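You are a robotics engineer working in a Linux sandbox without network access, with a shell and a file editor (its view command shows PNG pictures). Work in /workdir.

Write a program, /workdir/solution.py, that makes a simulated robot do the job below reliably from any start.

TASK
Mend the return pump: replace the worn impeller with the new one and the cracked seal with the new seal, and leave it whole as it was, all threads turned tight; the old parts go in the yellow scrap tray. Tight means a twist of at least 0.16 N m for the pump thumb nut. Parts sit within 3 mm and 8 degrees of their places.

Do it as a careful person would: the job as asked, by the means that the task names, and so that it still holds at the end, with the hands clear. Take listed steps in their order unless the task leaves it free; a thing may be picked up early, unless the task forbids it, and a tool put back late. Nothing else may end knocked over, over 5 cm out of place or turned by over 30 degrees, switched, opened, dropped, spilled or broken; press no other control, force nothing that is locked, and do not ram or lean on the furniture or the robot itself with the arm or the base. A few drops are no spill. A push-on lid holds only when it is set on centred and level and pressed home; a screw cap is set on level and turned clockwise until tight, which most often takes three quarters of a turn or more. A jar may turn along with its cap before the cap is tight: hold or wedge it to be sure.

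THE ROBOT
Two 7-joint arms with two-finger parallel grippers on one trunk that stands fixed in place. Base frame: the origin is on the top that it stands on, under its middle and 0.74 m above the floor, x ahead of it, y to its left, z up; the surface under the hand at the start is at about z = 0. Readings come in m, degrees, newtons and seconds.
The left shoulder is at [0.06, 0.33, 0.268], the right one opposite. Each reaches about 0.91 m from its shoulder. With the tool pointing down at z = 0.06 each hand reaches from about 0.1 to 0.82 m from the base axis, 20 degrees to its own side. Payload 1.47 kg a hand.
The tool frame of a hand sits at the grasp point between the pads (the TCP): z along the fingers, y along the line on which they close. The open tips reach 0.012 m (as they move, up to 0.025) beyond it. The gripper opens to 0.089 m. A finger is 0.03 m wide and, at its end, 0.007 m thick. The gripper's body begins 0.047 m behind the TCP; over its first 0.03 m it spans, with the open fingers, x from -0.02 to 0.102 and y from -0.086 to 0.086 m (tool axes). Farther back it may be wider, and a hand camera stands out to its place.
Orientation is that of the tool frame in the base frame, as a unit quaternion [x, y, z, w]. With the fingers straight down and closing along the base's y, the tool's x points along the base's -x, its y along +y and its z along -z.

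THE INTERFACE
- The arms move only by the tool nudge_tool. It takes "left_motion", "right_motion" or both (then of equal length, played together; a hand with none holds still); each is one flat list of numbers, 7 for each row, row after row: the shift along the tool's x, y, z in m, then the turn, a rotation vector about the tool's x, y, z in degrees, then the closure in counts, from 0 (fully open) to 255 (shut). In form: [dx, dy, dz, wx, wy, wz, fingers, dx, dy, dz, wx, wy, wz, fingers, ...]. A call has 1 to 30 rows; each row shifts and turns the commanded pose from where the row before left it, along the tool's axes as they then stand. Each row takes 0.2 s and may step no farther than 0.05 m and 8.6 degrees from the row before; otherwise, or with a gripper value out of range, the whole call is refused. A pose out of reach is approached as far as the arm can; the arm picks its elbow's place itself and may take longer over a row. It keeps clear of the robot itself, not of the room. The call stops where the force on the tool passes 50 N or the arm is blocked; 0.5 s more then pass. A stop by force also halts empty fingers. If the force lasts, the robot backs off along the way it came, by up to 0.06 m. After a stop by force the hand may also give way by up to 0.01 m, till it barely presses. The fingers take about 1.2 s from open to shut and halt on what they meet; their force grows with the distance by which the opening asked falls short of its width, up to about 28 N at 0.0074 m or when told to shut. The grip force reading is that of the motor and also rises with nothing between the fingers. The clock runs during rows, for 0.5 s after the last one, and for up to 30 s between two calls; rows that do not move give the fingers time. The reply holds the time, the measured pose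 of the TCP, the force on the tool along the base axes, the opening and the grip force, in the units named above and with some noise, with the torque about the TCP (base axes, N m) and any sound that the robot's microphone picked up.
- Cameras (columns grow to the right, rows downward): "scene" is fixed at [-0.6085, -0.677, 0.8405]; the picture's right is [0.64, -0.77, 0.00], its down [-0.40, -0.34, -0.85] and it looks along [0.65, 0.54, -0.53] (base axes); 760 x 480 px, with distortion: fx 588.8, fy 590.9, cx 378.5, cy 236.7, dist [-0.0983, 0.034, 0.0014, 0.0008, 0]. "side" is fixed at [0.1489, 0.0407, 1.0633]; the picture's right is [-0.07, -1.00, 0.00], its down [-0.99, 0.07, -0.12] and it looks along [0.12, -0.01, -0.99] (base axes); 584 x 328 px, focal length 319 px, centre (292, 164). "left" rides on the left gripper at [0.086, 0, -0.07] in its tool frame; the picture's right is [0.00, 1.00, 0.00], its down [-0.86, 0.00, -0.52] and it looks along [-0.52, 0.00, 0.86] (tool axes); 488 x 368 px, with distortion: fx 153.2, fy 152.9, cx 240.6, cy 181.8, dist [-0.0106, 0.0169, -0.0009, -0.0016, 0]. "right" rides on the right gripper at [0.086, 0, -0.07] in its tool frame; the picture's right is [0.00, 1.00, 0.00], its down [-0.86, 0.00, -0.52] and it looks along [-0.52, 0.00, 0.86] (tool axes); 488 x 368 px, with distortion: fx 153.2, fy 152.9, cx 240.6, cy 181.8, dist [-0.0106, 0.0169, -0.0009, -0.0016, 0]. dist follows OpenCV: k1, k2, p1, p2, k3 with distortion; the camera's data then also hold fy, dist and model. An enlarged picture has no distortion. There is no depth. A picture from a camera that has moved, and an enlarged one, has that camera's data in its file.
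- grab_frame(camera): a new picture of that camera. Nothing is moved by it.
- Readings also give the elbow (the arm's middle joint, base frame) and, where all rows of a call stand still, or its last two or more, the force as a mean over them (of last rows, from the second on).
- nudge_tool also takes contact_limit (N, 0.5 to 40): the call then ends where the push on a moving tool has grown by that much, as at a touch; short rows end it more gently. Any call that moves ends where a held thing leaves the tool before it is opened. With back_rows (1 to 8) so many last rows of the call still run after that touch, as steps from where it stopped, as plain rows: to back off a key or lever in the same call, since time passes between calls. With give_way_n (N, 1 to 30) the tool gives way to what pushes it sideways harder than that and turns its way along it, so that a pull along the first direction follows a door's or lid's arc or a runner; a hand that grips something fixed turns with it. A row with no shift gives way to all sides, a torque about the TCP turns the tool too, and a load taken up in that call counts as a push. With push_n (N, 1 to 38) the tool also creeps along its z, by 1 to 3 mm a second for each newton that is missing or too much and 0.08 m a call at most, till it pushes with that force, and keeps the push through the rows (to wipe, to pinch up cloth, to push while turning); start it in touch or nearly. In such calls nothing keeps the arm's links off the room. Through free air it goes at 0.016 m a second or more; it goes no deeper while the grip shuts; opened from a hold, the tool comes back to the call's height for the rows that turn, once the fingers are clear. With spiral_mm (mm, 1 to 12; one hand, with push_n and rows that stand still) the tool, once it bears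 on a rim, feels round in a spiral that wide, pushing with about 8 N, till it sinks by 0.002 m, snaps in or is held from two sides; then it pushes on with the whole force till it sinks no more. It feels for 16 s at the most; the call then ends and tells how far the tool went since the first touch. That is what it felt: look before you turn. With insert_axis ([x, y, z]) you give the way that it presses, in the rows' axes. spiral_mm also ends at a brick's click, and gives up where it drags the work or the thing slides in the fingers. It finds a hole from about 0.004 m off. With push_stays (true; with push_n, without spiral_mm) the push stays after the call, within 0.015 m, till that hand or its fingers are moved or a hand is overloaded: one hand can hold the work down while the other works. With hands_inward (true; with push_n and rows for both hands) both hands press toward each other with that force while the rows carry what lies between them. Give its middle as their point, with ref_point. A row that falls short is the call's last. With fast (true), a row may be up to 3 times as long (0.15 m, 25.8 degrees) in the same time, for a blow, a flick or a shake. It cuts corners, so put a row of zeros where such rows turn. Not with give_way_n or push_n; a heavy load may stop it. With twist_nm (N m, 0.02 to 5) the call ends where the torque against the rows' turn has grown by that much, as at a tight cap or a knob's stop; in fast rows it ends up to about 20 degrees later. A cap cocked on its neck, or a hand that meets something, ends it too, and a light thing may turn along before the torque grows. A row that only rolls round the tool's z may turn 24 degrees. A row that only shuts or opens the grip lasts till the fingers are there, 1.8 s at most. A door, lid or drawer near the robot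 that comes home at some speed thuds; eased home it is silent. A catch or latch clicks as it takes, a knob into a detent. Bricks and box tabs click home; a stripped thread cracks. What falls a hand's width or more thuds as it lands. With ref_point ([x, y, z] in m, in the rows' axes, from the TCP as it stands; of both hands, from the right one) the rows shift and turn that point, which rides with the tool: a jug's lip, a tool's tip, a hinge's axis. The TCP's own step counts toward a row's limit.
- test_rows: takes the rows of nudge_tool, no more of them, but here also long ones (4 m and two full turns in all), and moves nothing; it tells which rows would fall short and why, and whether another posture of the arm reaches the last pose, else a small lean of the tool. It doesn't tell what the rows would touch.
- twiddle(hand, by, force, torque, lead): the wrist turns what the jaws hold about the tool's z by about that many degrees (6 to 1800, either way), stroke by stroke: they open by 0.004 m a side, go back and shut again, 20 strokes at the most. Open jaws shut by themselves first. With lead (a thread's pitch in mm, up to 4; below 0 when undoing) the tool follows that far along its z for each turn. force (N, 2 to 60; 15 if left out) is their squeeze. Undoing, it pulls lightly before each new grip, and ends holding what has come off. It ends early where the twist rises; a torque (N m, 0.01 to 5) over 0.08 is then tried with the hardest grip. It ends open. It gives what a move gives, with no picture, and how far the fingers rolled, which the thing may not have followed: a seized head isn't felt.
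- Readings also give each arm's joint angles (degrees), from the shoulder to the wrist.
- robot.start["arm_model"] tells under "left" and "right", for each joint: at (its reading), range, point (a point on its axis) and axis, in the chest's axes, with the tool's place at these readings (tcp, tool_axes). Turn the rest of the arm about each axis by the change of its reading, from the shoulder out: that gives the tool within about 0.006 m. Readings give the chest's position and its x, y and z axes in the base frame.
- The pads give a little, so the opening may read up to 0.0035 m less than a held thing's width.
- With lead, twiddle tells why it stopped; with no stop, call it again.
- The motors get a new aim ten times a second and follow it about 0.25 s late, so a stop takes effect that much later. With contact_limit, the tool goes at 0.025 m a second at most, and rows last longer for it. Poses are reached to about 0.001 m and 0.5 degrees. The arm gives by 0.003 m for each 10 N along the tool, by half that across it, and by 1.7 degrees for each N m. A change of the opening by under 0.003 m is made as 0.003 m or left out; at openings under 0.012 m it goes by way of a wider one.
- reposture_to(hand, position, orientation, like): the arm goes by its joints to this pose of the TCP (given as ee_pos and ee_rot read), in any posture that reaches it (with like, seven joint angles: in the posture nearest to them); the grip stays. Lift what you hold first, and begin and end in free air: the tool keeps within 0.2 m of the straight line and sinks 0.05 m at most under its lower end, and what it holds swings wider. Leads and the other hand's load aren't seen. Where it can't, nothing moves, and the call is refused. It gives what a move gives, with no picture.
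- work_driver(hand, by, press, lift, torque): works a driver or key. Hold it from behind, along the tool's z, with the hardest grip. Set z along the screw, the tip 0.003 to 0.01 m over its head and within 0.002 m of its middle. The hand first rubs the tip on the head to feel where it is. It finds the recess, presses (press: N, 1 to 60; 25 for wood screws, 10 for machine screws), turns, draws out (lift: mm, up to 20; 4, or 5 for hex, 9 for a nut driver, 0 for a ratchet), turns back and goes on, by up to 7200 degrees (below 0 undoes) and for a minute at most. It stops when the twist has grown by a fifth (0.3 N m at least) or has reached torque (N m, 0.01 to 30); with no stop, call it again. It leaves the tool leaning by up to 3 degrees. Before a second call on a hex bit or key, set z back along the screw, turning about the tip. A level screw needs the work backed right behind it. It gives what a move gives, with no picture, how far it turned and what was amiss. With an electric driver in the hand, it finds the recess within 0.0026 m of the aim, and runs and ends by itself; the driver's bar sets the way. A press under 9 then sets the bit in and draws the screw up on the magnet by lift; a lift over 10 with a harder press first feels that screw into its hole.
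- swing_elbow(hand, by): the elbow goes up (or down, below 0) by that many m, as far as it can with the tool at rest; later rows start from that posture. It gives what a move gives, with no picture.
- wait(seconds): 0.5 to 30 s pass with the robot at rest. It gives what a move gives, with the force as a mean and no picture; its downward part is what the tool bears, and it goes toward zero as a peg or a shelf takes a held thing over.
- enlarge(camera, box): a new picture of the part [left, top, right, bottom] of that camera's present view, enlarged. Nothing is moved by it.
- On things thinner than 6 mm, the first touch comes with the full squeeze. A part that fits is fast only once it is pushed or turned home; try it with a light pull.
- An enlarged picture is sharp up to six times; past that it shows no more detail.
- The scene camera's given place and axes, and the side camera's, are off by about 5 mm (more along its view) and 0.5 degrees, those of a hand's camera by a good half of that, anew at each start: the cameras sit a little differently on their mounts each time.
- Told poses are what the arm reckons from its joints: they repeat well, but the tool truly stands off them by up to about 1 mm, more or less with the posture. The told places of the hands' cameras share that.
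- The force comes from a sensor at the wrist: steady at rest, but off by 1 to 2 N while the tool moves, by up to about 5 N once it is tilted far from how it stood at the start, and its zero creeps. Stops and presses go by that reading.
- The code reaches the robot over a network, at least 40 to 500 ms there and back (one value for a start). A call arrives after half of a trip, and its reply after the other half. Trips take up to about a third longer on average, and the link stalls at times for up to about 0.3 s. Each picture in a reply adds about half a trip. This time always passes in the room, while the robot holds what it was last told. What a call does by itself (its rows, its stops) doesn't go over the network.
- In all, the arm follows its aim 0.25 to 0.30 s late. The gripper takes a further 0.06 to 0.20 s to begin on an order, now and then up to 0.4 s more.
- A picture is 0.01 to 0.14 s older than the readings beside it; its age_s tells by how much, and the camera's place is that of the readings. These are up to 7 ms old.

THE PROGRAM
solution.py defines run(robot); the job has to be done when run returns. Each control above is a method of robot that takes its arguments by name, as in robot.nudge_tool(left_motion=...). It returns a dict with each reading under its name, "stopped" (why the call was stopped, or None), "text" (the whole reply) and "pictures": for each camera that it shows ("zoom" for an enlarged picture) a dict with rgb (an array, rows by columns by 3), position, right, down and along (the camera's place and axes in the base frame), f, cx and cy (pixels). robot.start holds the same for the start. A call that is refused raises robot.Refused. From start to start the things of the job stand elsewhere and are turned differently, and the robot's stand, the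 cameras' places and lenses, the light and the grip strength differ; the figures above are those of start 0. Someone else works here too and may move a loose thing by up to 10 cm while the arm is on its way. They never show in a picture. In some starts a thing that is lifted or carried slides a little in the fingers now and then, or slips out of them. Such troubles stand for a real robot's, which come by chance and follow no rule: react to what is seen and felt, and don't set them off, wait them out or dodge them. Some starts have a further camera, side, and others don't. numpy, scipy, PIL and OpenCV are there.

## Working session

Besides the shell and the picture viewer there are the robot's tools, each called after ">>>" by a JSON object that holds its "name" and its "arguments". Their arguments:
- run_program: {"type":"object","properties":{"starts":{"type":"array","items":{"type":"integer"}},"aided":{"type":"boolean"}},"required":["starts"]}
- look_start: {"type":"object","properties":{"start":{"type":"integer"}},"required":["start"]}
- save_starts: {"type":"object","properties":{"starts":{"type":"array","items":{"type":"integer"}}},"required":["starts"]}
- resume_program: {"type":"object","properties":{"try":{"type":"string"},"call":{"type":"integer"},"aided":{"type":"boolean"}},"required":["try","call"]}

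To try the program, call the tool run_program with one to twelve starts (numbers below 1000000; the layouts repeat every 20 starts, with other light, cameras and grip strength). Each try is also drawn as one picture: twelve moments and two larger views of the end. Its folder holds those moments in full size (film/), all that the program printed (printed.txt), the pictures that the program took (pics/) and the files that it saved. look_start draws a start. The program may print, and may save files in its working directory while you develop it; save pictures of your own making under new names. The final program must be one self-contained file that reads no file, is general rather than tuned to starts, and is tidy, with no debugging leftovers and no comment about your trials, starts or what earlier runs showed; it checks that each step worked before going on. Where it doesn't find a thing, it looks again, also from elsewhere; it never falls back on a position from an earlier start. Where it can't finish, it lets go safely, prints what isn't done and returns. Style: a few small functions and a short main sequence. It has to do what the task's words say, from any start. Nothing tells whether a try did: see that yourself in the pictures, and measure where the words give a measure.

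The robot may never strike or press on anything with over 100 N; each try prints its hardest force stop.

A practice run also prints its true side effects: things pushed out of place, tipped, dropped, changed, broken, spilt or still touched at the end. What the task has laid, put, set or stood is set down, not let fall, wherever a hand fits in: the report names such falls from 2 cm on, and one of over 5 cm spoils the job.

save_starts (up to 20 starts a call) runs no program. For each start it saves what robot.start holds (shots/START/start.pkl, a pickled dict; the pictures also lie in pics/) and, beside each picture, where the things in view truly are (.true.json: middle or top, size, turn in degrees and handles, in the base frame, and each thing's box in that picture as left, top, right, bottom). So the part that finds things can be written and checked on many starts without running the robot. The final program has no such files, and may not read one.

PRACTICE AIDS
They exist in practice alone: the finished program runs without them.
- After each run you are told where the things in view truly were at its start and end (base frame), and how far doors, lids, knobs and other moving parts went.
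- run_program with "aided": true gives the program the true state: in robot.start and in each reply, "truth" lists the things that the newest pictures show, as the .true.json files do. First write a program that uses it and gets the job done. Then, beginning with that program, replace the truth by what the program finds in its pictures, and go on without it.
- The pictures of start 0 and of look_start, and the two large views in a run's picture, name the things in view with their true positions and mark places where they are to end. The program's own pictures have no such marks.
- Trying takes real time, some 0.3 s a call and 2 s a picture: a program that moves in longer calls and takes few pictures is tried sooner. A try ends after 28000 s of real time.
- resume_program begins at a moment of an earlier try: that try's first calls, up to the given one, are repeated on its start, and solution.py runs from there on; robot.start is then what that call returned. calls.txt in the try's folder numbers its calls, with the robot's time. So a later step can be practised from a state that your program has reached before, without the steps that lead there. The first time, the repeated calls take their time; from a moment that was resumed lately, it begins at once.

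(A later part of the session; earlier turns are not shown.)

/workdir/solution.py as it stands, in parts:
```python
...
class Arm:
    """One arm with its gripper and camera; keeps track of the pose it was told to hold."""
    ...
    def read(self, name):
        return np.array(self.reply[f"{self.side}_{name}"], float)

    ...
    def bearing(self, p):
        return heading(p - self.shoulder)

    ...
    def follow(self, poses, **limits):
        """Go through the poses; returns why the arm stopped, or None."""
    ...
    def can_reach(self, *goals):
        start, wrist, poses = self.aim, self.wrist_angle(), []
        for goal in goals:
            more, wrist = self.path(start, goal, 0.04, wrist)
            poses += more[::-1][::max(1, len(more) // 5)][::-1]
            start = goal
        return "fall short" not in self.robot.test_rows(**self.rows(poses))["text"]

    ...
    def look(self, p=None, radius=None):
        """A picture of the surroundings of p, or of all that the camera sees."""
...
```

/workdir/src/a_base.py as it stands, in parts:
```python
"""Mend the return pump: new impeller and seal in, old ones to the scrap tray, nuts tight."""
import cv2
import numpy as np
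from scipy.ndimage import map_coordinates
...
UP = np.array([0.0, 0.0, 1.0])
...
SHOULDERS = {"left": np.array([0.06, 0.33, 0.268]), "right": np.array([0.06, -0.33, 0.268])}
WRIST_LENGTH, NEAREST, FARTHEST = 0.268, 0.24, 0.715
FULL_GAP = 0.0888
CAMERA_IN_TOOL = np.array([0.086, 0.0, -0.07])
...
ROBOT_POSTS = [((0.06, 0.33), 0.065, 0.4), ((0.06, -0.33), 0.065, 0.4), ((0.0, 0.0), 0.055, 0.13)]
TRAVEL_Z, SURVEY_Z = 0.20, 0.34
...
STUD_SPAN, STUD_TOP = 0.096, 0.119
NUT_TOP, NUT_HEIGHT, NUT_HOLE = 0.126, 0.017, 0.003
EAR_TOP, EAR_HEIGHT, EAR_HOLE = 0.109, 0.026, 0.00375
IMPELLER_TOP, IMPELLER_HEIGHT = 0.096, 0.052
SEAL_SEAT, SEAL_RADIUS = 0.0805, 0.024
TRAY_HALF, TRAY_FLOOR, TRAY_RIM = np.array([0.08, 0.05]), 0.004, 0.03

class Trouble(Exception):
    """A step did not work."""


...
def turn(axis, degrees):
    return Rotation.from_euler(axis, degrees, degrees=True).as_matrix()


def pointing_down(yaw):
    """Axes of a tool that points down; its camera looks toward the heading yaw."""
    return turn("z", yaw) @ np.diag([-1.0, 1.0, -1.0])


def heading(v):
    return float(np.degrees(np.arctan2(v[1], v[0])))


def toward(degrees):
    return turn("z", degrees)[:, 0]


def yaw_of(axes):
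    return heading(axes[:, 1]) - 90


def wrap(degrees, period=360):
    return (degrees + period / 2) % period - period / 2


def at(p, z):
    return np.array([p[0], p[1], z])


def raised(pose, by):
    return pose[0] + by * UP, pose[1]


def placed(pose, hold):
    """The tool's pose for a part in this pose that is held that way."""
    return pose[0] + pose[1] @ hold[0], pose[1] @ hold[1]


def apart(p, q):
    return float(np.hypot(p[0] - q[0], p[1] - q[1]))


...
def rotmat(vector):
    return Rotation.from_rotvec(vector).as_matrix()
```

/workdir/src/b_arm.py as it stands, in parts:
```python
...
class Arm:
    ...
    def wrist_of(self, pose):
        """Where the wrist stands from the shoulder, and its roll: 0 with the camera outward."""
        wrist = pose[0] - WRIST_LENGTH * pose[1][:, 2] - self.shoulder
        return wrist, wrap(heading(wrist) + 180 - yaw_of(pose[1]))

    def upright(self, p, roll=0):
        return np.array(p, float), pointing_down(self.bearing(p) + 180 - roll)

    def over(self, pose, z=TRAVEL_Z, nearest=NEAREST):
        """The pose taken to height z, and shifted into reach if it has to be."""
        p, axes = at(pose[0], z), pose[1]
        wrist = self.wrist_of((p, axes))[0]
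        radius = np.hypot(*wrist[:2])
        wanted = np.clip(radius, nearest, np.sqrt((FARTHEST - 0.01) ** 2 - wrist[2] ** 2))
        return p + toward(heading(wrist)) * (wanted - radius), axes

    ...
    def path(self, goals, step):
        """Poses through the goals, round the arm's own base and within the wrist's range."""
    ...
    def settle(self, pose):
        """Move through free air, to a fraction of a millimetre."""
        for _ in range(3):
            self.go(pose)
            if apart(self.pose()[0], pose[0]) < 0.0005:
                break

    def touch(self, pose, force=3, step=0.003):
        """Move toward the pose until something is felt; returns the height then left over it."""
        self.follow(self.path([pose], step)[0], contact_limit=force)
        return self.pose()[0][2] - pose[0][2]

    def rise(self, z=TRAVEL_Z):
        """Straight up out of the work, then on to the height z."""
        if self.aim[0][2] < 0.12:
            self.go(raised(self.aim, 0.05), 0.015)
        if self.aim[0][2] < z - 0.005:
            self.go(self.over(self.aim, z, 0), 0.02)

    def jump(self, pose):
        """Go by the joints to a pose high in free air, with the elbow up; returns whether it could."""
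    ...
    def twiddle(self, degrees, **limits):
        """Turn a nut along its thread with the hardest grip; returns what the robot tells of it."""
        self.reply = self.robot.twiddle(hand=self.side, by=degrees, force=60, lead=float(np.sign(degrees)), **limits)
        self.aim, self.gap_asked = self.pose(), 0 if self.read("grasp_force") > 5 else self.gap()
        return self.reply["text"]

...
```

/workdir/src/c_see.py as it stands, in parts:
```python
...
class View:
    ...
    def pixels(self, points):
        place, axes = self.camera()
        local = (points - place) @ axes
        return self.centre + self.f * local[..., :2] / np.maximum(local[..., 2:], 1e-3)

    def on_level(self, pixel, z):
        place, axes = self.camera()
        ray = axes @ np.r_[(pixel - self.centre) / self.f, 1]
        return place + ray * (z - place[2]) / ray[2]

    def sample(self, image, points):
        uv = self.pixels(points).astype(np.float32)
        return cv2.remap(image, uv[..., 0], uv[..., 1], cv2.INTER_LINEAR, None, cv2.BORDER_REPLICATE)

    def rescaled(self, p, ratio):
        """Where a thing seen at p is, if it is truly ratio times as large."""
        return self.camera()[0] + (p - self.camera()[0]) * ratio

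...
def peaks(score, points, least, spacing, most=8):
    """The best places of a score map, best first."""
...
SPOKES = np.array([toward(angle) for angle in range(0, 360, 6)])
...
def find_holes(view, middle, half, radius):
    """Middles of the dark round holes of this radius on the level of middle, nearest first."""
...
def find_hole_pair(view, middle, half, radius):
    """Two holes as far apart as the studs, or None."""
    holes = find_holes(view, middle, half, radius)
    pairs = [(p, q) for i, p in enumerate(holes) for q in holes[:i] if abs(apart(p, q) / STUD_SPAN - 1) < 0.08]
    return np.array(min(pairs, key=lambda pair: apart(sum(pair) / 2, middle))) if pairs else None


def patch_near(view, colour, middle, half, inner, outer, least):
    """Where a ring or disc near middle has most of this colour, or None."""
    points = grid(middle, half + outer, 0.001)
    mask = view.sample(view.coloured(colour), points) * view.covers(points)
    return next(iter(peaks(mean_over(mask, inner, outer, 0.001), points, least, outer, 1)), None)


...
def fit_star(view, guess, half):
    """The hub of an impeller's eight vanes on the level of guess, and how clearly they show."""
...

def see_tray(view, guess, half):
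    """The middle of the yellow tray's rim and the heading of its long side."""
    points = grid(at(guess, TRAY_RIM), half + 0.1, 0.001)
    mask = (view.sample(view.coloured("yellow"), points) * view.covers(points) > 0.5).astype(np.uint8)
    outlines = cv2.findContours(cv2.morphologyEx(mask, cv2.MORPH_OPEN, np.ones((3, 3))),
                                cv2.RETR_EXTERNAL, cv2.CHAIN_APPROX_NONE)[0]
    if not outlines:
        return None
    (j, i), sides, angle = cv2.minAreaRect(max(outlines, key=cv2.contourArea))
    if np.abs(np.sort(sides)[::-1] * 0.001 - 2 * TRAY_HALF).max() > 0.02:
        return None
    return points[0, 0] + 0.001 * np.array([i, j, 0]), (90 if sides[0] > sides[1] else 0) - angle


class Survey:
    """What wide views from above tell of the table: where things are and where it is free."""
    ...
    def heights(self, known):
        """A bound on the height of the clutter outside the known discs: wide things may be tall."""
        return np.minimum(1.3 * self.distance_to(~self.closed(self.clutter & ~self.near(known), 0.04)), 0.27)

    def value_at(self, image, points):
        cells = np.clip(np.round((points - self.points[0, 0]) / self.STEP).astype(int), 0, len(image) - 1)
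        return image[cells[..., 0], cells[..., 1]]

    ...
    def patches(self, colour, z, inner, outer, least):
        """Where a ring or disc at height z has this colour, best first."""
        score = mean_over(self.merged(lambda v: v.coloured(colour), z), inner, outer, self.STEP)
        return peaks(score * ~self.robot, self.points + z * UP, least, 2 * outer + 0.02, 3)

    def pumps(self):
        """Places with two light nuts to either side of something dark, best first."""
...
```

```bash
cd /workdir; python3 - <<'E'
s=open('src/c_see.py').read()
s=s.replace('''def see_tray(view''','''def see_impeller(view, guess, half):
    """The hub of the blue impeller, if it stands upright."""
    middle = patch_near(view, "blue", guess - 0.006 * UP, half, 0, 0.018, 0.3)
    if middle is None:
        return None
    hub, clearness = fit_star(view, at(middle, guess[2]), 0.012)
    note("star", hub, clearness)  #D
    return hub if clearness > 0.14 else None


def see_nut(view, guess, half):
    """The hole in the light top of a nut."""
    for hole in find_holes(view, guess, half, NUT_HOLE):
        top, around = (np.median(view.sample(view.light, hole + SPOKES[None] * r)) for r in (0.008, 0.02))
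        if top > around + 0.05:
            return hole
    return None


def see_ears(view, guess, half):
    """The holes in the cover's ears; their distance tells their height."""
    ears = find_hole_pair(view, guess, half + STUD_SPAN / 2, EAR_HOLE)
    return None if ears is None else view.rescaled(ears, STUD_SPAN / apart(*ears))


def see_tray(view''')
open('src/c_see.py','w').write(s)
E
cat > src/d_bench.py <<'E'


# ---------------------------------------------------------------- the parts

class Part:
    """A loose part. Its place is the middle of the face or ring that the camera measures."""

    def __init__(self, name, see, holds, opening, gaps, height, radius, top):
        self.name, self.see, self.holds, self.opening, self.gaps = name, see, holds, opening, gaps
        self.height, self.radius, self.top = height, radius, top
        self.place = self.heading = None

    def poses(self, place):
        """The poses that it may have at a place; a round part is the same at every heading."""
        headings = range(0, 360, 15) if self.heading is None else [self.heading]
        return [(place, turn("z", h)) for h in headings]


def hold_at(tips, lean, yaw):
    """A hold: the tool's pose in the part's own axes, given by where the fingertips are."""
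    axes = turn("y", lean) @ pointing_down(yaw)
    return np.array(tips) - TIP_REACH * axes[:, 2], axes


def make_nut():
    return Part("thumb nut", see_nut, [hold_at([0, 0, -0.0115], 0, 0)], 0.04, (0.02, 0.027), NUT_HEIGHT, 0.013, 0.017)


def make_cover():
    return Part("cover", see_ears, [hold_at([0, 0, 0.008], 0, yaw) for yaw in (90, -90)],
                0.044, (0.026, 0.033), EAR_HEIGHT, 0.06, 0.05)


def make_impeller(name, see):
    holds = [hold_at([0, 0, -0.0125 + abs(lean) * 0.0002], lean, 0) for lean in (0, 15, -15, 28, -28)]
    return Part(name, see, holds, 0.05, (0.031, 0.041), IMPELLER_HEIGHT, 0.02, 0.052)


def make_seal(name, see):
    holds = [hold_at([0.021, 0, -0.0013], 7, yaw) for yaw in (90, -90)]
    return Part(name, see, holds, 0.018, (0.003, 0.015), 0.0025, 0.027, 0.032)


def outline(gap):
    """Points on the outside of the gripper, in its own axes."""
    fingers = [(x, side * (gap / 2 + thick), z) for x in (-0.015, 0, 0.015) for side in (-1, 1)
               for thick, z in ((0.007, 0.025), (0.016, -0.005), (0.035, -0.03))]
    body = [(x, y, -0.047) for x in np.linspace(-0.03, 0.11, 8) for y in np.linspace(-0.07, 0.07, 7)]
    return np.array(fingers + body)


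# ---------------------------------------------------------------- the workplace

class Bench:
    """Both arms and what is known of the table. One arm works while the other one rests."""

    def __init__(self, robot):
        self.arms = [Arm(robot, side) for side in SHOULDERS]
        self.nuts, self.cover = [make_nut(), make_nut()], make_cover()
        self.new_impeller, self.new_seal = make_impeller("new impeller", see_impeller), make_seal("new seal", see_seal)
        self.old_impeller, self.old_seal = make_impeller("worn impeller", None), make_seal("cracked seal", None)
        self.parts = [*self.nuts, self.cover, self.new_impeller, self.new_seal, self.old_impeller, self.old_seal]
        self.survey = self.heights = self.studs = self.tray = None

    def pump(self, z):
        return at(self.studs.mean(axis=0), z)

    def rest(self, but=None):
        for arm in self.arms * 2:
            if arm is not but:
                arm.rest()

    def use(self, arm, p=None):
        """Bring this arm in high over the pump, or over p, in an easy posture."""
        self.rest(but=arm)
        if arm.studs is not None:
            self.studs = arm.studs
        arm.rise(SURVEY_Z - 0.04)
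        if not arm.jump(arm.over(arm.upright(self.pump(0) if p is None else p), SURVEY_Z, 0.36)):
            raise Trouble(f"the {arm.side} arm cannot come to the work")

    def handiest(self, p):
        return min(self.arms, key=lambda arm: abs(apart(p, arm.shoulder) - 0.48))

    def look_round(self, stations):
        """Survey the table with each hand camera; stations are (x, y, yaw) for the right arm."""
        views = []
        for arm in self.arms[::-1]:
            self.rest(but=arm)
            arm.rise(SURVEY_Z - 0.04)
            arm.fingers(FULL_GAP)
            for x, y, yaw in stations:
                if arm.jump((np.array([x, y * arm.sign, SURVEY_Z]), pointing_down(yaw * arm.sign))):
                    views.append(arm.look())
        self.survey = Survey(views)

    def obstacles(self, but):
        """Upright cylinders (middle, radius, top) that the gripper should keep clear of."""
        closed = self.cover.place is None
        found = ROBOT_POSTS + [(self.pump(0), 0.036, 0.133 if closed else 0.083), (self.pump(0), 0.08, 0.03)]
        found += [(stud, 0.013 if closed else 0.005, NUT_TOP if closed else STUD_TOP) for stud in self.studs]
        found += [(self.tray, 0.09, TRAY_RIM)]
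        return found + [(p.place, p.radius, p.top) for p in self.parts if p.place is not None and p is not but]

    def crowding(self, pose, part):
        """0 for a pose with room round the gripper, more the closer it comes to things."""
        points = pose[0] + outline(part.opening) @ pose[1].T
        gaps = [np.maximum(np.hypot(*(points[:, :2] - middle[:2]).T) - radius, points[:, 2] - top).min()
                for middle, radius, top in self.obstacles(part)]
        gaps.append((points[:, 2] + 0.03 - self.survey.value_at(self.heights, points)).min() - 0.02)
        return float(np.sum(np.maximum(1 - np.array(gaps) / 0.02, 0) ** 2))

    def free_spots(self, part):
        """Poses for putting a part by on the bare table, handy to the pump."""
        survey, pump = self.survey, self.pump(0)
        points, room = survey.points[::3, ::3], survey.room[::3, ::3]
        for middle, radius, _ in self.obstacles(part):
            room = np.minimum(room, np.linalg.norm(points - at(middle, 0), axis=-1) - radius - 0.015)
        way = np.array([survey.value_at(self.heights, pump + t * (points - pump)) for t in np.linspace(0, 1, 40)])
        reach = np.linalg.norm(points - at(self.handiest(pump).shoulder, 0), axis=-1)
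        score = (8 * np.minimum(room - part.radius, 0.04) - np.linalg.norm(points - pump, axis=-1)
                 - 2 * np.maximum(abs(reach - 0.48) - 0.12, 0))
        fit = (room > part.radius + 0.012) & (way.max(axis=0) == 0) & (points[..., 0] > 0.1)
        return [(spot + part.height * UP, turn("z", h))
                for spot in peaks(np.where(fit, score, -9), points, -8, 0.05, 2) for h in range(0, 360, 15)]

    def plan(self, part, sources, targets):
        """The easiest arm, hold, source and target for a move of this part; the arm is brought in."""
        def best(arm, hold, poses):
            strains = [(arm.strain(placed(pose, hold)), pose) for pose in poses]
            return sorted(((strain + self.crowding(placed(pose, hold), part) + tilt_cost(pose[1]), pose)
                           for strain, pose in strains if strain < np.inf), key=lambda option: option[0])[:8]

        plans = [(cost + more + tilt_cost(-hold[1]), arm, hold, source, target)
                 for arm in self.arms if arm.studs is not None for hold in part.holds
                 for (cost, source), (more, target) in product(best(arm, hold, sources), best(arm, hold, targets))]
        present, reached = None, {}
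        for cost, arm, hold, *ends in sorted(plans, key=lambda plan: plan[0]):
            keys = [(id(arm), id(hold), id(end)) for end in ends]
            for key, end in zip(keys, ends):
                if key not in reached and all(reached.get(k, True) for k in keys):
                    if arm is not present:
                        self.use(arm)
                        present = arm
                    pose = placed(end, hold)
                    reached[key] = arm.can_reach([arm.over(pose), pose], part.opening)
            if all(reached.get(key) for key in keys):
                if arm is not present:
                    self.use(arm)
                note("plan", part.name, arm.side, round(cost, 2), "tests", len(reached), [(placed(e, hold)[0].round(3), round(arm.wrist_of(placed(e, hold))[1]), round(np.degrees(np.arccos(-placed(e, hold)[1][2, 2]))), round(self.crowding(placed(e, hold), part), 2)) for e in ends])  #D
                return arm, hold, *ends
        raise Trouble(f"neither arm has a way to move the {part.name}")


def tilt_cost(axes):
    return 10 * (1 - axes[2, 2])
E
cat > src/e_steps.py <<'E'


# ---------------------------------------------------------------- finding things

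def find_pump(bench):
    """The tops of the two thumb nuts, or None."""
    for guess in bench.survey.pumps():
        arm = bench.handiest(guess)
        bench.use(arm, guess)
        nuts = find_hole_pair(arm.look(guess, 0.09), guess, 0.08, NUT_HOLE)
        if nuts is not None:
            return nuts
    return None


def find_everything(bench):
    for stations in SURVEYS:
        bench.look_round(stations)
        found = [next(iter(bench.survey.patches(*patch)), None) for patch in (SEAL_PATCH, IMPELLER_PATCH, TRAY_PATCH)]
        bench.studs = find_pump(bench)
        note("found", found, bench.studs)  #D
        if all(place is not None for place in found + [bench.studs]):
            bench.new_seal.place, bench.new_impeller.place, bench.tray = found[0], at(found[1], IMPELLER_HEIGHT), found[2]
            bench.heights = bench.survey.heights(zip([bench.pump(0)] + found, (0.12, 0.15, 0.06, 0.13)))
            return
    raise Trouble("the pump, the spares or the tray are not to be seen")


def calibrate(bench, arm):
    """Look at the nuts from all round: this tells both the studs' places and the camera's mount."""
    bench.use(arm)
    middle, sights = bench.pump(NUT_TOP), []
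    for roll, z in ((0, SURVEY_Z), (-110, 0.2), (-40, 0.175), (40, 0.175), (110, 0.2)):
        pose = arm.over(arm.upright(middle, roll), z, 0.3)
        if arm.can_reach([pose]):
            arm.go(pose)
            view = arm.look(middle, 0.07)
            nuts = find_hole_pair(view, middle, 0.075, NUT_HOLE)
            if nuts is not None:
                sights.append((view, view.pixels(np.array(sorted(nuts, key=lambda p: apart(p, bench.studs[0]))))))

    def misses(x):
        arm.mount[:], studs = x[:6], x[6:].reshape(2, 2)
        seen = np.array([[view.on_level(pixel, NUT_TOP)[:2] for pixel in pixels] for view, pixels in sights])
        return np.r_[(seen - studs).ravel() / 0.0002, x[:3] / 0.003, x[3:6] / 0.005, (apart(*studs) - STUD_SPAN) / 0.0001]

    if len(sights) >= 3:
        fit = least_squares(misses, np.r_[np.zeros(6), bench.studs[:, :2].ravel()], x_scale=0.001)
        note("calibrated", arm.side, len(sights), (fit.x * 1000).round(1), abs(fit.fun).max())  #D
        if abs(misses(fit.x)).max() < 5:
            arm.studs = np.c_[fit.x[6:].reshape(2, 2), [NUT_TOP] * 2]


def sight(arm, part):
    """Look for a part where it was, then farther round; notes its place and tells how far that changed."""
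    before, seen = part.place, None
    for half in (0.03, 0.13):
        if seen is None:
            seen = part.see(arm.look(before, half + part.radius), before, half)
    if seen is not None and half > 0.03 and apart(seen.reshape(-1, 3).mean(axis=0), before) > 0.03:
        pass
    if seen is None:
        raise Trouble(f"the {part.name} is not to be seen")
    if seen.ndim == 2:
        part.heading += wrap(heading(seen[1] - seen[0]) - part.heading, 180)
        seen = seen.mean(axis=0)
    part.place = seen
    note("sight", part.name, seen.round(4), part.heading)  #D
    return apart(seen, before)


def sight_tray(bench, arm):
    """The tray's middle and the direction of its long side, seen from above it."""
    for roll in (None, -100, 0, 100):
        pose = arm.over((bench.tray, arm.aim[1]) if roll is None else arm.upright(bench.tray, roll))
        if arm.strain(pose) < np.inf and arm.can_reach([pose]):
            arm.go(pose)
            seen = see_tray(arm.look(bench.tray, 0.2), bench.tray, 0.12)
            if seen is not None:
                bench.tray = seen[0]
                note("tray", seen)  #D
                return seen[0], toward(seen[1])
    raise Trouble("the tray is not to be seen")


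# ---------------------------------------------------------------- handling

def check_hold(arm, part):
    if not part.gaps[0] < arm.gap() < part.gaps[1]:
        raise Trouble(f"the {part.name} is not in the fingers")


def reach_for(arm, part, pose, slack=0.003):
    """Bring the open fingers down round a part."""
    arm.go(arm.over(pose))
    arm.go(raised(pose, 0.03))
    arm.settle(raised(pose, 0.018))
    if arm.touch(pose, 4) > slack:
        raise Trouble(f"something is in the way of the fingers at the {part.name}")


def grip(arm, part):
    arm.fingers(0)
    check_hold(arm, part)


def lift(arm, part):
    arm.go(raised(arm.aim, 0.012), 0.004)
    arm.go(raised(arm.aim, 0.035), 0.012)
    arm.rise()
    check_hold(arm, part)
    part.place = None


def carry(arm, part, pose, height):
    """Bring a held part to this height over its pose."""
    arm.go(arm.over(pose), 0.025)
    arm.go(raised(pose, height), 0.02)
    check_hold(arm, part)


def let_go(arm, part):
    arm.fingers(part.opening)
    arm.go(raised(arm.aim, 0.02), 0.01)
    arm.rise()


def take_loose(bench, part, targets):
    """Pick a part up from the table so that it can go on to a target; returns arm, hold and target."""
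    for _ in range(4):
        arm, hold, source, target = bench.plan(part, part.poses(part.place), targets)
        arm.fingers(part.opening)
        arm.go(arm.over(placed(source, hold)))
        if sight(arm, part) > 0.015:
            continue
        arm.go(raised(placed((part.place, source[1]), hold), 0.05))
        if sight(arm, part) < 0.01:
            stance = source[1] if part.heading is None else turn("z", part.heading)
            reach_down(arm, part, placed((part.place, stance), hold))
            grip(arm, part)
            lift(arm, part)
            return arm, hold, target
    raise Trouble(f"the {part.name} does not stay in one place")


def reach_down(arm, part, pose, slack=0.003):
    arm.settle(raised(pose, 0.018))
    if arm.touch(pose, 4) > slack:
        raise Trouble(f"something is in the way of the fingers at the {part.name}")


def set_down(arm, part, pose, slack):
    """Lower a held part until it stands, and let go."""
    carry(arm, part, pose, slack + 0.006)
    if arm.touch(raised(pose, -0.008)) < 0.002:
        raise Trouble(f"there is nothing to stand the {part.name} on")
    let_go(arm, part)


def put_by(arm, part, hold, spot):
    set_down(arm, part, placed(spot, hold), 0.01)
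    part.place = spot[0]
    if part.heading is not None:
        part.heading = heading(spot[1][:, 0])
    sight(arm, part)


def feel_home(arm, part, pose, force):
    """Lower a held part into its seat, feeling round for it if it bears on the rim."""
    left = arm.touch(raised(pose, -0.004)) - 0.004
    note("home", part.name, round(left, 4))  #D
    if left > 0.0025:
        axis = arm.aim[1].T @ -UP
        arm.follow([arm.aim] * 3, push_n=force, spiral_mm=5, insert_axis=axis.tolist())
        left = arm.touch(raised((at(arm.aim[0], pose[0][2]), pose[1]), -0.004)) - 0.004
        note("home after spiral", part.name, round(left, 4))  #D
    if left > 0.0025:
        raise Trouble(f"the {part.name} does not go home")


# ---------------------------------------------------------------- the steps

def undo_nut(bench, index):
    nut = bench.nuts[index]
    arm, hold, source, spot = bench.plan(nut, nut.poses(bench.studs[index]), bench.free_spots(nut))
    arm.fingers(nut.opening)
    reach_for(arm, nut, placed((arm.studs[index], source[1]), hold))
    if not any("come off" in arm.twiddle(-1800) for _ in range(3)):
        raise Trouble("a thumb nut does not come off")
    arm.aim = arm.aim[0], pointing_down(yaw_of(arm.aim[1])) if False else arm.aim[1]
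    lift(arm, nut)
    put_by(arm, nut, hold, spot)


def take_cover_off(bench):
    cover = bench.cover
    cover.heading = heading(bench.studs[1] - bench.studs[0])
    arm, hold, source, spot = bench.plan(cover, cover.poses(bench.pump(EAR_TOP)), bench.free_spots(cover))
    arm.fingers(cover.opening)
    reach_for(arm, cover, placed((bench.pump(EAR_TOP), source[1]), hold))
    grip(arm, cover)
    lift(arm, cover)
    put_by(arm, cover, hold, spot)


def tray_poses(bench, part, middle, along):
    """Poses for an old part in the tray: the impeller at the far end, the seal at the near one."""
    along = along * np.sign(along @ (middle - bench.pump(0)))
    if part is bench.old_seal:
        place, headings = middle - 0.04 * along, [heading(along)]
    else:
        place, headings = middle + 0.04 * along, range(0, 360, 20)
    leans = [rotmat(np.radians(lean) * toward(arm.bearing(middle) - 90)) for arm in bench.arms for lean in (12, 24)]
    foot = at(place, TRAY_FLOOR)
    return [(foot + part.height * lean[:, 2], lean @ turn("z", h)) for lean in [np.eye(3)] + leans for h in headings]


def look_at_tray(bench):
    arm = min((a for a in bench.arms if a.studs is not None), key=lambda a: abs(apart(bench.tray, a.shoulder) - 0.5))
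    bench.use(arm)
    return sight_tray(bench, arm)


def scrap_impeller(bench):
    part = bench.old_impeller
    middle, along = look_at_tray(bench)
    arm, hold, source, target = bench.plan(part, part.poses(bench.pump(IMPELLER_TOP)), tray_poses(bench, part, middle, along))
    arm.fingers(part.opening)
    reach_for(arm, part, raised(placed((bench.pump(IMPELLER_TOP), source[1]), hold), 0.0015))
    grip(arm, part)
    lift(arm, part)
    set_down(arm, part, placed(target, hold), 0.015)
    arm.look(middle, 0.12)  #D


def scrap_seal(bench):
    part = bench.old_seal
    middle, along = look_at_tray(bench)
    arm, hold, source, target = bench.plan(part, part.poses(bench.pump(SEAL_SEAT)), tray_poses(bench, part, middle, along))
    arm.fingers(part.opening)
    pose = placed((bench.pump(SEAL_SEAT), source[1]), hold)
    reach_for(arm, part, raised(pose, -0.003), 0.0055)
    grip(arm, part)
    # The spigot leaves the fingers little of the wall: lay the ring beside its seat and take it deeper.
    aside = pose[0] + 0.012 * source[1][:, 0], pose[1]
    arm.go(raised(arm.aim, 0.007), 0.004)
    arm.go(raised(aside, 0.008), 0.006)
    check_hold(arm, part)
    arm.touch(aside)
    arm.fingers(part.opening)
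    arm.touch(raised(aside, -0.005))
    arm.look(bench.pump(SEAL_SEAT), 0.05)  #D
    grip(arm, part)
    lift(arm, part)
    arm.look(arm.aim[0] - 0.025 * UP, 0.06)  #D
    set_down(arm, part, placed(target, hold), 0.015)
    arm.look(middle, 0.12)  #D


def held_offset(arm, part, hold):
    """How far a held part is seen to sit off the place that its hold gives it."""
    tcp, axes = arm.pose()
    expected = tcp - axes @ hold[1].T @ hold[0]
    seen = part.see(arm.look(expected, part.radius + 0.012), expected, 0.012)
    note("held", part.name, None if seen is None else ((seen.reshape(-1, 3).mean(axis=0) - expected) * 1000).round(1))  #D
    return None if seen is None else seen - expected


def fit_seal(bench):
    seal = bench.new_seal
    arm, hold, target = take_loose(bench, seal, seal.poses(bench.pump(SEAL_SEAT)))
    pose = placed((bench.pump(SEAL_SEAT), target[1]), hold)
    carry(arm, seal, pose, 0.02)
    offset = held_offset(arm, seal, hold)
    if offset is not None:
        pose = pose[0] - at(offset, 0), pose[1]
    arm.settle(raised(pose, 0.009))
    note("seal touch", arm.touch(raised(pose, -0.004)) - 0.004)
    arm.fingers(seal.opening)
    arm.go(raised(arm.aim, 0.025), 0.01)
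    arm.fingers(2 * SEAL_RADIUS - 0.007)
    press = bench.pump(SEAL_SEAT + 0.0025 + TIP_REACH), pointing_down(yaw_of(pose[1]))
    arm.settle(raised(press, 0.012))
    note("seal press", arm.touch(raised(press, -0.008), 10, 0.002) - 0.008)
    arm.go(raised(press, 0.06))
    seal.place = bench.pump(SEAL_SEAT)
    sight(arm, seal)
    if np.linalg.norm(seal.place - bench.pump(SEAL_SEAT)) > 0.003:
        raise Trouble("the new seal is not in its seat")
    seal.place = None


def fit_impeller(bench):
    part = bench.new_impeller
    arm, hold, target = take_loose(bench, part, part.poses(bench.pump(IMPELLER_TOP)))
    pose = placed((bench.pump(IMPELLER_TOP), target[1]), hold)
    carry(arm, part, pose, 0.05)
    held_offset(arm, part, hold)
    arm.settle(raised(pose, 0.043))
    feel_home(arm, part, pose, 10)
    let_go(arm, part)
    part.place = bench.pump(IMPELLER_TOP)
    if sight(arm, part) > 0.0015:
        raise Trouble("the new impeller is not in its seat")
    part.place = None


def fit_cover(bench):
    cover = bench.cover
    seat = bench.pump(EAR_TOP), turn("z", heading(bench.studs[1] - bench.studs[0]))
    arm, hold, _ = take_loose(bench, cover, [seat])
    seat = bench.pump(EAR_TOP), turn("z", heading(bench.studs[1] - bench.studs[0]))
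    pose = placed(seat, hold)
    carry(arm, cover, pose, 0.05)
    ears = held_offset(arm, cover, hold)
    if ears is not None:
        twist = wrap(heading(ears[1] - ears[0]) - heading((arm.pose()[1] @ hold[1].T)[:, 0]), 180)
        pose = pose[0] - at(ears.mean(axis=0), 0), turn("z", -twist) @ pose[1]
        note("twist", twist)  #D
    arm.settle(raised(pose, 0.042))
    feel_home(arm, cover, pose, 10)
    let_go(arm, cover)
    arm.look(bench.pump(EAR_TOP), 0.07)  #D


def fit_nut(bench, index):
    nut = bench.nuts[index]
    arm, hold, target = take_loose(bench, nut, nut.poses(bench.studs[index]))
    pose = raised(placed((arm.studs[index], target[1]), hold), 0.006)
    carry(arm, nut, pose, 0.02)
    held_offset(arm, nut, hold)
    arm.settle(raised(pose, 0.01))
    feel_home(arm, nut, pose, 8)
    if not any("torque asked" in arm.twiddle(1800, torque=0.22) for _ in range(3)):
        raise Trouble("a thumb nut does not come tight")
    let_go(arm, nut)
    nut.place = arm.studs[index]
    if sight(arm, nut) > 0.001:
        raise Trouble("a thumb nut is not down on the cover")
    nut.place = None


def run(robot):
    bench = Bench(robot)
    try:
        find_everything(bench)
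        for arm in bench.arms:
            calibrate(bench, arm)
        undo_nut(bench, 0)
        undo_nut(bench, 1)
        take_cover_off(bench)
        scrap_impeller(bench)
        scrap_seal(bench)
        fit_seal(bench)
        fit_impeller(bench)
        fit_cover(bench)
        fit_nut(bench, 0)
        fit_nut(bench, 1)
        bench.rest()
        print("done")
    except Trouble as trouble:
        print("not done:", trouble)
        raise  #D
E
python3 - <<'E'
s=open('/workdir/src/a_base.py').read()
s=s.replace("FULL_GAP = 0.0888","FULL_GAP, TIP_REACH = 0.0888, 0.025")
s=s.replace("import cv2\n","from itertools import product\n\nimport cv2\n")
s=s.replace('''

class Trouble''','''
# The search: stations of the right hand (x, y, yaw), and patches (colour, z, inner, outer, least share).
SURVEYS = [[(0.42, 0.0, -90), (0.2, 0.12, 10)], [(0.35, 0.12, -150), (0.5, -0.1, -30), (0.3, 0.05, 20)]]
SEAL_PATCH = "red", 0.02, 0.02, 0.028, 0.08
IMPELLER_PATCH = "blue", 0.04, 0, 0.018, 0.1
TRAY_PATCH = "yellow", 0.015, 0, 0.08, 0.2


class Trouble''')
open('/workdir/src/a_base.py','w').write(s)
E
cat > src/z_dev.py <<'E'


# ---- development wrapper
import time as _time, traceback as _tb
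_log = open("log.txt", "w") if __name__ != "offline" else None
def note(*a): print("#", *a, file=_log, flush=True)
class _Spy:
    def __init__(s, robot):
        s.r, s.start, s.Refused, s.n, s.T = robot, robot.start, robot.Refused, 0, {}
        s.truth(robot.start)
    def truth(s, o):
        for t in o.get("truth") or []:
            if t["name"] in ("pump leaflet",): continue
            c = t.get("centre", t.get("top")); key = (tuple(c), t.get("tilt"))
            old = s.T.setdefault(t["name"], [])
            if key not in old:
                old.append(key); del old[:-3 if "nut" in t["name"] else -1]
                print("   T", t["name"], c, t.get("yaw"), t.get("tilt"), file=_log)
    def __getattr__(s, name):
        f = getattr(s.r, name)
        def call(**k):
            s.n += 1
            args = {a: (len(v) // 7 if "motion" in a else np.round(v, 3).tolist() if isinstance(v, list) else v) for a, v in k.items() if a not in ("orientation", "like", "box")}
            try: o = f(**k)
            except s.Refused as e:
                print(s.n, name, args, "REFUSED", str(e)[:200], file=_log, flush=True); raise
            h = k.get("hand") or k.get("camera") or ("left" if "left_motion" in k else "right")
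            extra = [l for l in o["text"].split("\n") if not l.startswith(("left", "right", "chest", "clock"))]
            if name == "test_rows":
                print(s.n, "test", h, o["text"][:160].replace("\n", " ") if "fall short" in o["text"] else "ok", file=_log, flush=True)
            elif name == "enlarge": print(s.n, "pic", h, file=_log, flush=True)
            else:
                for a in ("left_motion", "right_motion", "hand", "position"): args.pop(a, None)
                print(s.n, name[:3], h[0], "t", o["clock"], o[h + "_ee_pos"], "F", o[h + "_force"], "gap", o[h + "_finger_gap"], o[h + "_grasp_force"], "q", [round(q) for q in o[h + "_joint angles"]], args or "", [e[:150] for e in extra] or "", file=_log, flush=True)
            s.truth(o)
            return o
        return call
_run = run
def run(robot):
    t = _time.time()
    try: _run(_Spy(robot))
    except Exception:
        note("EXC", _tb.format_exc())
        print(_tb.format_exc().strip().split("\n")[-1])
    note("wall", round(_time.time() - t))
E
cat > build.sh <<'E'
#!/bin/bash
cd /workdir
if [ "$1" = final ]; then cat src/[a-h]_*.py | grep -v '#D$' > solution.py; else cat src/[a-h]_*.py $1 src/z_dev.py > solution.py; fi
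python3 -m py_compile solution.py && wc -l solution.py
E
chmod +x build.sh; ./build.sh; python3 --version
```

```text
1085 solution.py
Python 3.13.15
```

>>> {"name": "run_program", "arguments": {"starts": [0,2,6,12], "aided": true}}

```text
start 0: the program ran to its end; ended at 60 s after 52 calls; force stops 0; side effects: none; picture: runs/024_start0/film.png
truly, at the start (base frame, m): new seal middle [0.273, -0.354, 0.02], turned -78.0 degrees; new impeller middle [0.27, -0.054, 0.026], turned -58.0 degrees; pump cover middle [0.197, -0.03, 0.108], turned -90.0 degrees; pump thumb nut middle [0.21, 0.018, 0.118], turned -90.0 degrees; pump thumb nut middle [0.21, -0.078, 0.118], turned -90.0 degrees; svc scrap top [0.188, 0.192, 0.004], turned -54.0 degrees; pump leaflet middle [0.561, 0.042, 0.133], turned -99.0 degrees; spares board middle [0.264, -0.315, 0.016], turned -78.0 degrees
truly, at the end (base frame, m): new seal middle [0.273, -0.354, 0.02], turned -78.0 degrees; new impeller middle [0.27, -0.054, 0.026], turned -58.0 degrees; pump cover middle [0.197, -0.03, 0.108], turned -90.0 degrees; pump thumb nut middle [0.21, 0.018, 0.118], turned -90.0 degrees; pump thumb nut middle [0.21, -0.078, 0.118], turned -90.0 degrees; svc scrap top [0.188, 0.192, 0.004], turned -54.0 degrees; yellow scrap tray middle [0.188, 0.192, 0.015], turned -54.0 degrees; pump leaflet middle [0.561, 0.042, 0.133], turned -99.0 degrees; spares board middle [0.264, -0.315, 0.016], turned -78.0 degrees
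solution.py:671: RuntimeWarning: invalid value encountered in arccos
  note("plan", part.name, arm.side, round(cost, 2), "tests", len(reached), [(placed(e, hold)[0].round(3), round(arm.wrist_of(placed(e, hold))[1]), round(np.degrees(np.arccos(-placed(e, hold)[1][2, 2]))), round(self.crowding(placed(e, hold), part), 2)) for e in ends])  #D
ValueError: cannot convert float NaN to integer

start 2: the program ran to its end; ended at 73 s after 52 calls; force stops 0; side effects: none; picture: runs/024_start2/film.png
truly, at the start (base frame, m): new seal middle [0.204, -0.356, 0.02], turned -111.0 degrees; new impeller middle [0.12, -0.129, 0.026], turned 124.0 degrees; pump cover middle [0.097, -0.03, 0.108], turned -90.0 degrees; pump thumb nut middle [0.11, 0.018, 0.118], turned -90.0 degrees; pump thumb nut middle [0.11, -0.078, 0.118], turned -90.0 degrees; svc scrap top [0.214, 0.275, 0.004], turned -87.0 degrees; pump leaflet middle [0.452, -0.098, 0.133], turned -96.0 degrees; spares board middle [0.218, -0.319, 0.016], turned -111.0 degrees
truly, at the end (base frame, m): new seal middle [0.204, -0.356, 0.02], turned -111.0 degrees; new impeller middle [0.12, -0.129, 0.026], turned 124.0 degrees; pump cover middle [0.097, -0.03, 0.108], turned -90.0 degrees; pump thumb nut middle [0.11, 0.018, 0.118], turned -90.0 degrees; pump thumb nut middle [0.11, -0.078, 0.118], turned -90.0 degrees; svc scrap top [0.214, 0.275, 0.004], turned -87.0 degrees; yellow scrap tray middle [0.214, 0.275, 0.015], turned -87.0 degrees; pump leaflet middle [0.452, -0.098, 0.133], turned -96.0 degrees
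solution.py:671: RuntimeWarning: invalid value encountered in arccos
  note("plan", part.name, arm.side, round(cost, 2), "tests", len(reached), [(placed(e, hold)[0].round(3), round(arm.wrist_of(placed(e, hold))[1]), round(np.degrees(np.arccos(-placed(e, hold)[1][2, 2]))), round(self.crowding(placed(e, hold), part), 2)) for e in ends])  #D
ValueError: cannot convert float NaN to integer

start 6: the program ran to its end; ended at 598 s after 167 calls; force stops 0; side effects: none; picture: runs/024_start6/film.png
truly, at the start (base frame, m): new seal middle [0.217, -0.411, 0.02], turned -108.0 degrees; new impeller middle [0.363, -0.215, 0.026], turned 171.0 degrees; pump cover middle [0.197, -0.08, 0.108], turned -90.0 degrees; pump thumb nut middle [0.21, -0.032, 0.118], turned -90.0 degrees; pump thumb nut middle [0.21, -0.128, 0.118], turned -90.0 degrees; svc scrap top [0.279, 0.197, 0.004], turned -70.0 degrees; pump leaflet middle [0.584, -0.142, 0.133], turned -87.0 degrees; yellow scrap tray middle [0.279, 0.197, 0.015], turned -70.0 degrees; spares board middle [0.229, -0.373, 0.016], turned -108.0 degrees
truly, at the end (base frame, m): new seal middle [0.217, -0.411, 0.02], turned -108.0 degrees; new impeller middle [0.363, -0.215, 0.026], turned 171.0 degrees; pump cover middle [0.375, 0.053, 0.025], turned -150.0 degrees; pump thumb nut middle [0.357, -0.068, 0.009], turned 105.0 degrees; pump thumb nut middle [0.166, -0.224, 0.009], turned -15.0 degrees; worn impeller middle [0.267, 0.235, 0.03], turned -70.0 degrees; cracked seal middle [0.21, -0.08, 0.081], turned -93.0 degrees; svc scrap top [0.279, 0.197, 0.004], turned -70.0 degrees; yellow scrap tray middle [0.279, 0.197, 0.015], turned -70.0 degrees; spares board middle [0.229, -0.373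, 0.016], turned -108.0 degrees; pump leaflet middle [0.584, -0.142, 0.133], turned -87.0 degrees
not done: the right arm did not get through: stopped in row 2 (right hand): the held thing left the tool; the commanded pose is now the measured one
<run_path>.Trouble: the right arm did not get through: stopped in row 2 (right hand): the held thing left the tool; the commanded pose is now the measured one

start 12: the program ran to its end; ended at 599 s after 159 calls; force stops 0; side effects: none; picture: runs/024_start12/film.png
truly, at the start (base frame, m): new seal middle [0.343, -0.27, 0.02], turned -102.0 degrees; new impeller middle [0.159, -0.256, 0.026], turned 7.0 degrees; pump cover middle [0.197, -0.08, 0.108], turned -90.0 degrees; pump thumb nut middle [0.21, -0.032, 0.118], turned -90.0 degrees; pump thumb nut middle [0.21, -0.128, 0.118], turned -90.0 degrees; svc scrap top [0.205, 0.204, 0.004], turned -126.0 degrees; spares board middle [0.351, -0.231, 0.016], turned -102.0 degrees; pump leaflet middle [0.575, -0.084, 0.133], turned -79.0 degrees
truly, at the end (base frame, m): new seal middle [0.343, -0.27, 0.02], turned -102.0 degrees; new impeller middle [0.159, -0.256, 0.026], turned 7.0 degrees; pump cover middle [0.409, 0.23, 0.025], turned -135.0 degrees; pump thumb nut middle [0.298, 0.064, 0.009], turned 121.0 degrees; pump thumb nut middle [0.346, -0.009, 0.009], turned -75.0 degrees; worn impeller middle [0.229, 0.239, 0.03], turned -69.0 degrees; cracked seal middle [0.21, -0.081, 0.081], turned -86.0 degrees; svc scrap top [0.205, 0.204, 0.004], turned -126.0 degrees; spares board middle [0.351, -0.231, 0.016], turned -102.0 degrees; yellow scrap tray middle [0.205, 0.204, 0.015], turned -126.0 degrees; pump leaflet middle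 [0.575, -0.084, 0.133], turned -79.0 degrees
not done: the right arm did not get through: stopped in row 2 (right hand): the held thing left the tool; the commanded pose is now the measured one
<run_path>.Trouble: the right arm did not get through: stopped in row 2 (right hand): the held thing left the tool; the commanded pose is now the measured one
```

```bash
cd /workdir; grep "^#" runs/024_start6/log.txt | cut -c1-260 | grep -v "^# *File"; tail -32 runs/024_start6/log.txt | head -18 | cut -c1-230; echo; tail -24 runs/024_start12/log.txt | head -10 | cut -c1-230; grep "calibrated" runs/024_*/log.txt -A1 | grep -v "rep\|nud" | cut -c1-200
```

```text
# found [array([ 0.214, -0.408,  0.02 ]), array([ 0.358, -0.212,  0.04 ]), array([0.278, 0.2  , 0.015])] [[ 0.21068285 -0.13035675  0.126     ]
# calibrated left 5 [  -1.4    3.    -1.2    1.7    1.2    1.   210.7 -128.6  210.3  -32.6] 1.0103096257595627
# calibrated right 4 [   0.5    2.2   -1.9   -5.4   -1.3   -1.   209.8 -127.2  209.7  -31.3] 1.0817754987164885
# plan thumb nut left 0.97 tests 6 [(array([ 0.211, -0.13 ,  0.14 ]), 18, 0, 0.45), (array([ 0.166, -0.224,  0.031]), -64, 0, 0.31)]
# sight thumb nut [ 0.1665 -0.2244  0.017 ] None
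# plan thumb nut left 0.6 tests 2 [(array([ 0.21 , -0.033,  0.14 ]), 23, 0, 0.55), (array([ 0.358, -0.068,  0.031]), 22, 0, 0.05)]
# sight thumb nut [ 0.3571 -0.0689  0.017 ] None
# plan cover left 2.92 tests 2 [(array([ 0.21 , -0.081,  0.142]), -70, 0, 2.8), (array([0.382, 0.04 , 0.059]), 18, 0, 0.0)]
# sight cover [0.3827 0.0412 0.0259] 30.42535369657406
# tray (array([0.28000685, 0.19881506, 0.03      ]), -69.44395446777344)
# plan worn impeller right 1.38 tests 2 [(array([ 0.21 , -0.079,  0.108]), -1, 0, 0.95), (array([0.266, 0.236, 0.068]), -10, 0, 0.11)]
# tray (array([0.28022351, 0.1989241 , 0.03      ]), -69.62356567382812)
# plan cracked seal right 6.71 tests 2 [(array([ 0.193, -0.062,  0.104]), 24, 7, 1.28), (array([0.284, 0.179, 0.033]), 49, 8, 4.94)]
# EXC Traceback (most recent call last):
# wall 527
153 nud r t 583.2 [0.2809, 0.1992, 0.1992] F [-0.4, -0.3, -0.1] gap 0.0504 0.1 q [62, 21, 7, 94, -3, 65, 10]  
154 pic right
# tray (array([0.28022351, 0.1989241 , 0.03      ]), -69.62356567382812)
155 nud r t 585.2 [0.2816, 0.1978, 0.2994] F [-0.5, -0.3, -0.3] gap 0.0504 0.1 q [61, 19, 8, 81, -2, 80, 9]  
156 rep r t 586.8 [0.2448, -0.0214, 0.3399] F [-0.1, -0.2, 0.1] gap 0.0504 0.0 q [58, -23, 0, 121, 0, 82, 0]  
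157 test right ok
158 test right ok
# plan cracked seal right 6.71 tests 2 [(array([ 0.193, -0.062,  0.104]), 24, 7, 1.28), (array([0.284, 0.179, 0.033]), 49, 8, 4.94)]
159 nud r t 588.4 [0.2448, -0.0213, 0.3399] F [-0.2, -0.2, 0.0] gap 0.0184 0.1 q [58, -23, 0, 121, 0, 82, 0]  
160 nud r t 589.8 [0.193, -0.0624, 0.2002] F [-0.2, -0.2, -0.1] gap 0.0184 0.1 q [56, -31, 11, 150, -1, 64, 21]  
161 nud r t 590.9 [0.1921, -0.0622, 0.1311] F [-0.2, -0.1, -0.2] gap 0.0184 0.1 q [55, -24, 13, 157, -2, 50, 23]  
162 nud r t 591.8 [0.1925, -0.0627, 0.1193] F [-0.2, -0.2, 0.1] gap 0.0184 0.2 q [55, -22, 13, 158, -2, 47, 23]  
163 nud r t 592.6 [0.193, -0.0614, 0.1193] F [-0.2, -0.4, 0.2] gap 0.0184 0.0 q [55, -22, 13, 157, -2, 47, 23]  
164 nud r t 593.4 [0.1929, -0.0615, 0.1193] F [-0.2, -0.5, 0.2] gap 0.0184 0.1 q [55, -22, 13, 158, -2, 47, 23]  
165 nud r t 595.5 [0.1927, -0.0626, 0.1048] F [-0.4, -0.6, 0.8] gap 0.0184 0.7 q [55, -20, 14, 159, -3, 44, 24] {'contact_limit': 4} ["stopped in row 7 (right hand): the force on the tool changed by as much as was asked; the comma
166 nud r t 596.9 [0.1929, -0.063, 0.1052] F [1.1, -2.0, 1.7] gap 0.01 28.2 q [54, -20, 14, 159, -3, 44, 24]  
167 nud r t 597.9 [0.1927, -0.0621, 0.1118] F [-0.3, -0.1, -0.1] gap 0.0 22.5 q [55, -22, 13, 158, -3, 45, 24]  ['stopped in row 2 (right hand): the held thing left the tool; the commanded pose is now the measured one']
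# EXC Traceback (most recent call last):

152 test right ok
# plan cracked seal right 6.34 tests 2 [(array([ 0.234, -0.073,  0.104]), -53, 7, 1.19), (array([0.195, 0.189, 0.034]), -70, 6, 4.65)]
153 nud r t 590.6 [0.2451, -0.0216, 0.3395] F [0.8, -0.1, 0.5] gap 0.0184 0.0 q [58, -23, 1, 121, 0, 82, 0]  
154 nud r t 592.7 [0.2335, -0.0724, 0.2001] F [0.8, 0.0, 0.2] gap 0.0184 0.1 q [64, -26, -10, 145, 0, 66, -50]  
155 nud r t 593.7 [0.2337, -0.0734, 0.131] F [0.7, 0.0, 0.3] gap 0.0184 0.0 q [64, -19, -11, 152, 1, 52, -52]  
156 nud r t 594.5 [0.2335, -0.0728, 0.1194] F [0.8, -0.3, 0.1] gap 0.0184 0.0 q [64, -18, -11, 153, 2, 50, -52]  
157 nud r t 596.6 [0.2338, -0.0726, 0.1049] F [0.3, -0.5, 1.3] gap 0.0184 0.3 q [64, -15, -11, 154, 2, 47, -53] {'contact_limit': 4} ["stopped in row 7 (right hand): the force on the tool changed by as much as was asked; the comma
158 nud r t 597.9 [0.2333, -0.0728, 0.1053] F [-1.5, -1.1, 2.4] gap 0.01 27.9 q [64, -15, -11, 154, 2, 47, -53]  
159 nud r t 599.1 [0.2334, -0.0729, 0.112] F [0.7, -0.2, 0.3] gap 0.0 22.5 q [64, -16, -11, 154, 2, 48, -53]  ['stopped in row 2 (right hand): the held thing left the tool; the commanded pose is now the measured one']
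# EXC Traceback (most recent call last):
runs/024_start0/log.txt:# calibrated left 5 [ 2.000e-01 -1.900e+00 -1.000e-01  5.900e+00  1.600e+00  1.400e+00
runs/024_start0/log.txt-  2.091e+02  1.830e+01  2.092e+02 -7.770e+01] 1.7315311674566403
--
runs/024_start0/log.txt:# calibrated right 5 [-1.000e+00  3.000e-01  3.000e+00  4.000e-01 -1.000e-01  4.000e-01
runs/024_start0/log.txt-  2.107e+02  1.780e+01  2.106e+02 -7.820e+01] 1.5310420346234532
--
runs/024_start12/log.txt:# calibrated left 5 [   4.     2.     2.7   -1.9    0.9   -0.5  210.  -128.5  210.3  -32.5] 1.3395902511206024
--
runs/024_start12/log.txt:# calibrated right 4 [  -0.9   -0.5    1.4   -3.3    2.1    1.4  210.6 -127.3  210.2  -31.3] 1.21062084830037
--
runs/024_start2/log.txt:# calibrated left 5 [ 5.000e-01 -3.000e-01  2.200e+00  1.000e-01  3.600e+00  1.900e+00
runs/024_start2/log.txt-  1.104e+02  1.800e+01  1.106e+02 -7.800e+01] 0.8634034928017842
--
runs/024_start2/log.txt:# calibrated right 5 [ 6.000e-01  1.700e+00  1.000e-01 -0.000e+00  4.500e+00  2.600e+00
runs/024_start2/log.txt-  1.096e+02  1.860e+01  1.102e+02 -7.740e+01] 1.0158560531449423
--
runs/024_start6/log.txt:# calibrated left 5 [  -1.4    3.    -1.2    1.7    1.2    1.   210.7 -128.6  210.3  -32.6] 1.0103096257595627
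--
runs/024_start6/log.txt:# calibrated right 4 [   0.5    2.2   -1.9   -5.4   -1.3   -1.   209.8 -127.2  209.7  -31.3] 1.0817754987164885
```

```bash
cd /workdir; python3 - <<'E'
s=open('src/d_bench.py').read()
s=s.replace("np.arccos(-placed(e, hold)[1][2, 2])","np.arccos(min(1, -placed(e, hold)[1][2, 2]))")
open('src/d_bench.py','w').write(s)
s=open('src/z_dev.py').read()
s=s.replace('import time as _time, traceback as _tb\n','import time as _time, traceback as _tb\nnp.set_printoptions(suppress=True, linewidth=200)\n')
s=s.replace('''            c = t.get("centre", t.get("top"));''','''            s.last[t["name"]] = t
            c = t.get("centre", t.get("top"));''').replace("s.truth(robot.start)","s.last = {}; s.truth(robot.start)")
open('src/z_dev.py','w').write(s)
E
cat > src/t_seal.py <<'E'


def run(robot):
    arm = Arm(robot, 'right'); C = np.array([0.2098, -0.0793, SEAL_SEAT])
    def T():
        t = robot.last['cracked seal']; return np.round((np.array(t['centre']) - [0.21, -0.08, 0.081]) * 1000).tolist(), t['yaw'], t['tilt']
    arm.fingers(0.018)
    for direction, yaw in ((0, -90), (17, -90), (133, 90)):
        for roll, asked in ((7, 0.011), (7, 0.009), (7, 0.007), (7, 0), (0, 0.009), (0, 0), (14, 0.009)):
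            pose = placed((C, turn('z', direction)), hold_at([0.021, 0, -0.0013], roll, yaw))
            arm.go(raised(pose, 0.04)); arm.settle(raised(pose, 0.012))
            left = arm.touch(raised(pose, -0.003), 4)
            g = arm.fingers(asked); f = arm.read('grasp_force'); F = arm.read('force'); z0 = arm.aim
            out = []
            for up in (0.007, 0.016):
                arm.follow(arm.path([raised(z0, up)], 0.004)[0]); out += [arm.gap(), float(arm.read('grasp_force')), T()]
            arm.touch(z0); arm.fingers(0.018); arm.go(raised(pose, 0.04))
            note(direction, roll, asked, 'left %.4f' % left, 'shut', g, f, F, 'lift', *out, 'end', T())
            if np.abs(T()[0]).max() > 2: return
E
./build.sh src/t_seal.py
```

```text
1106 solution.py
```

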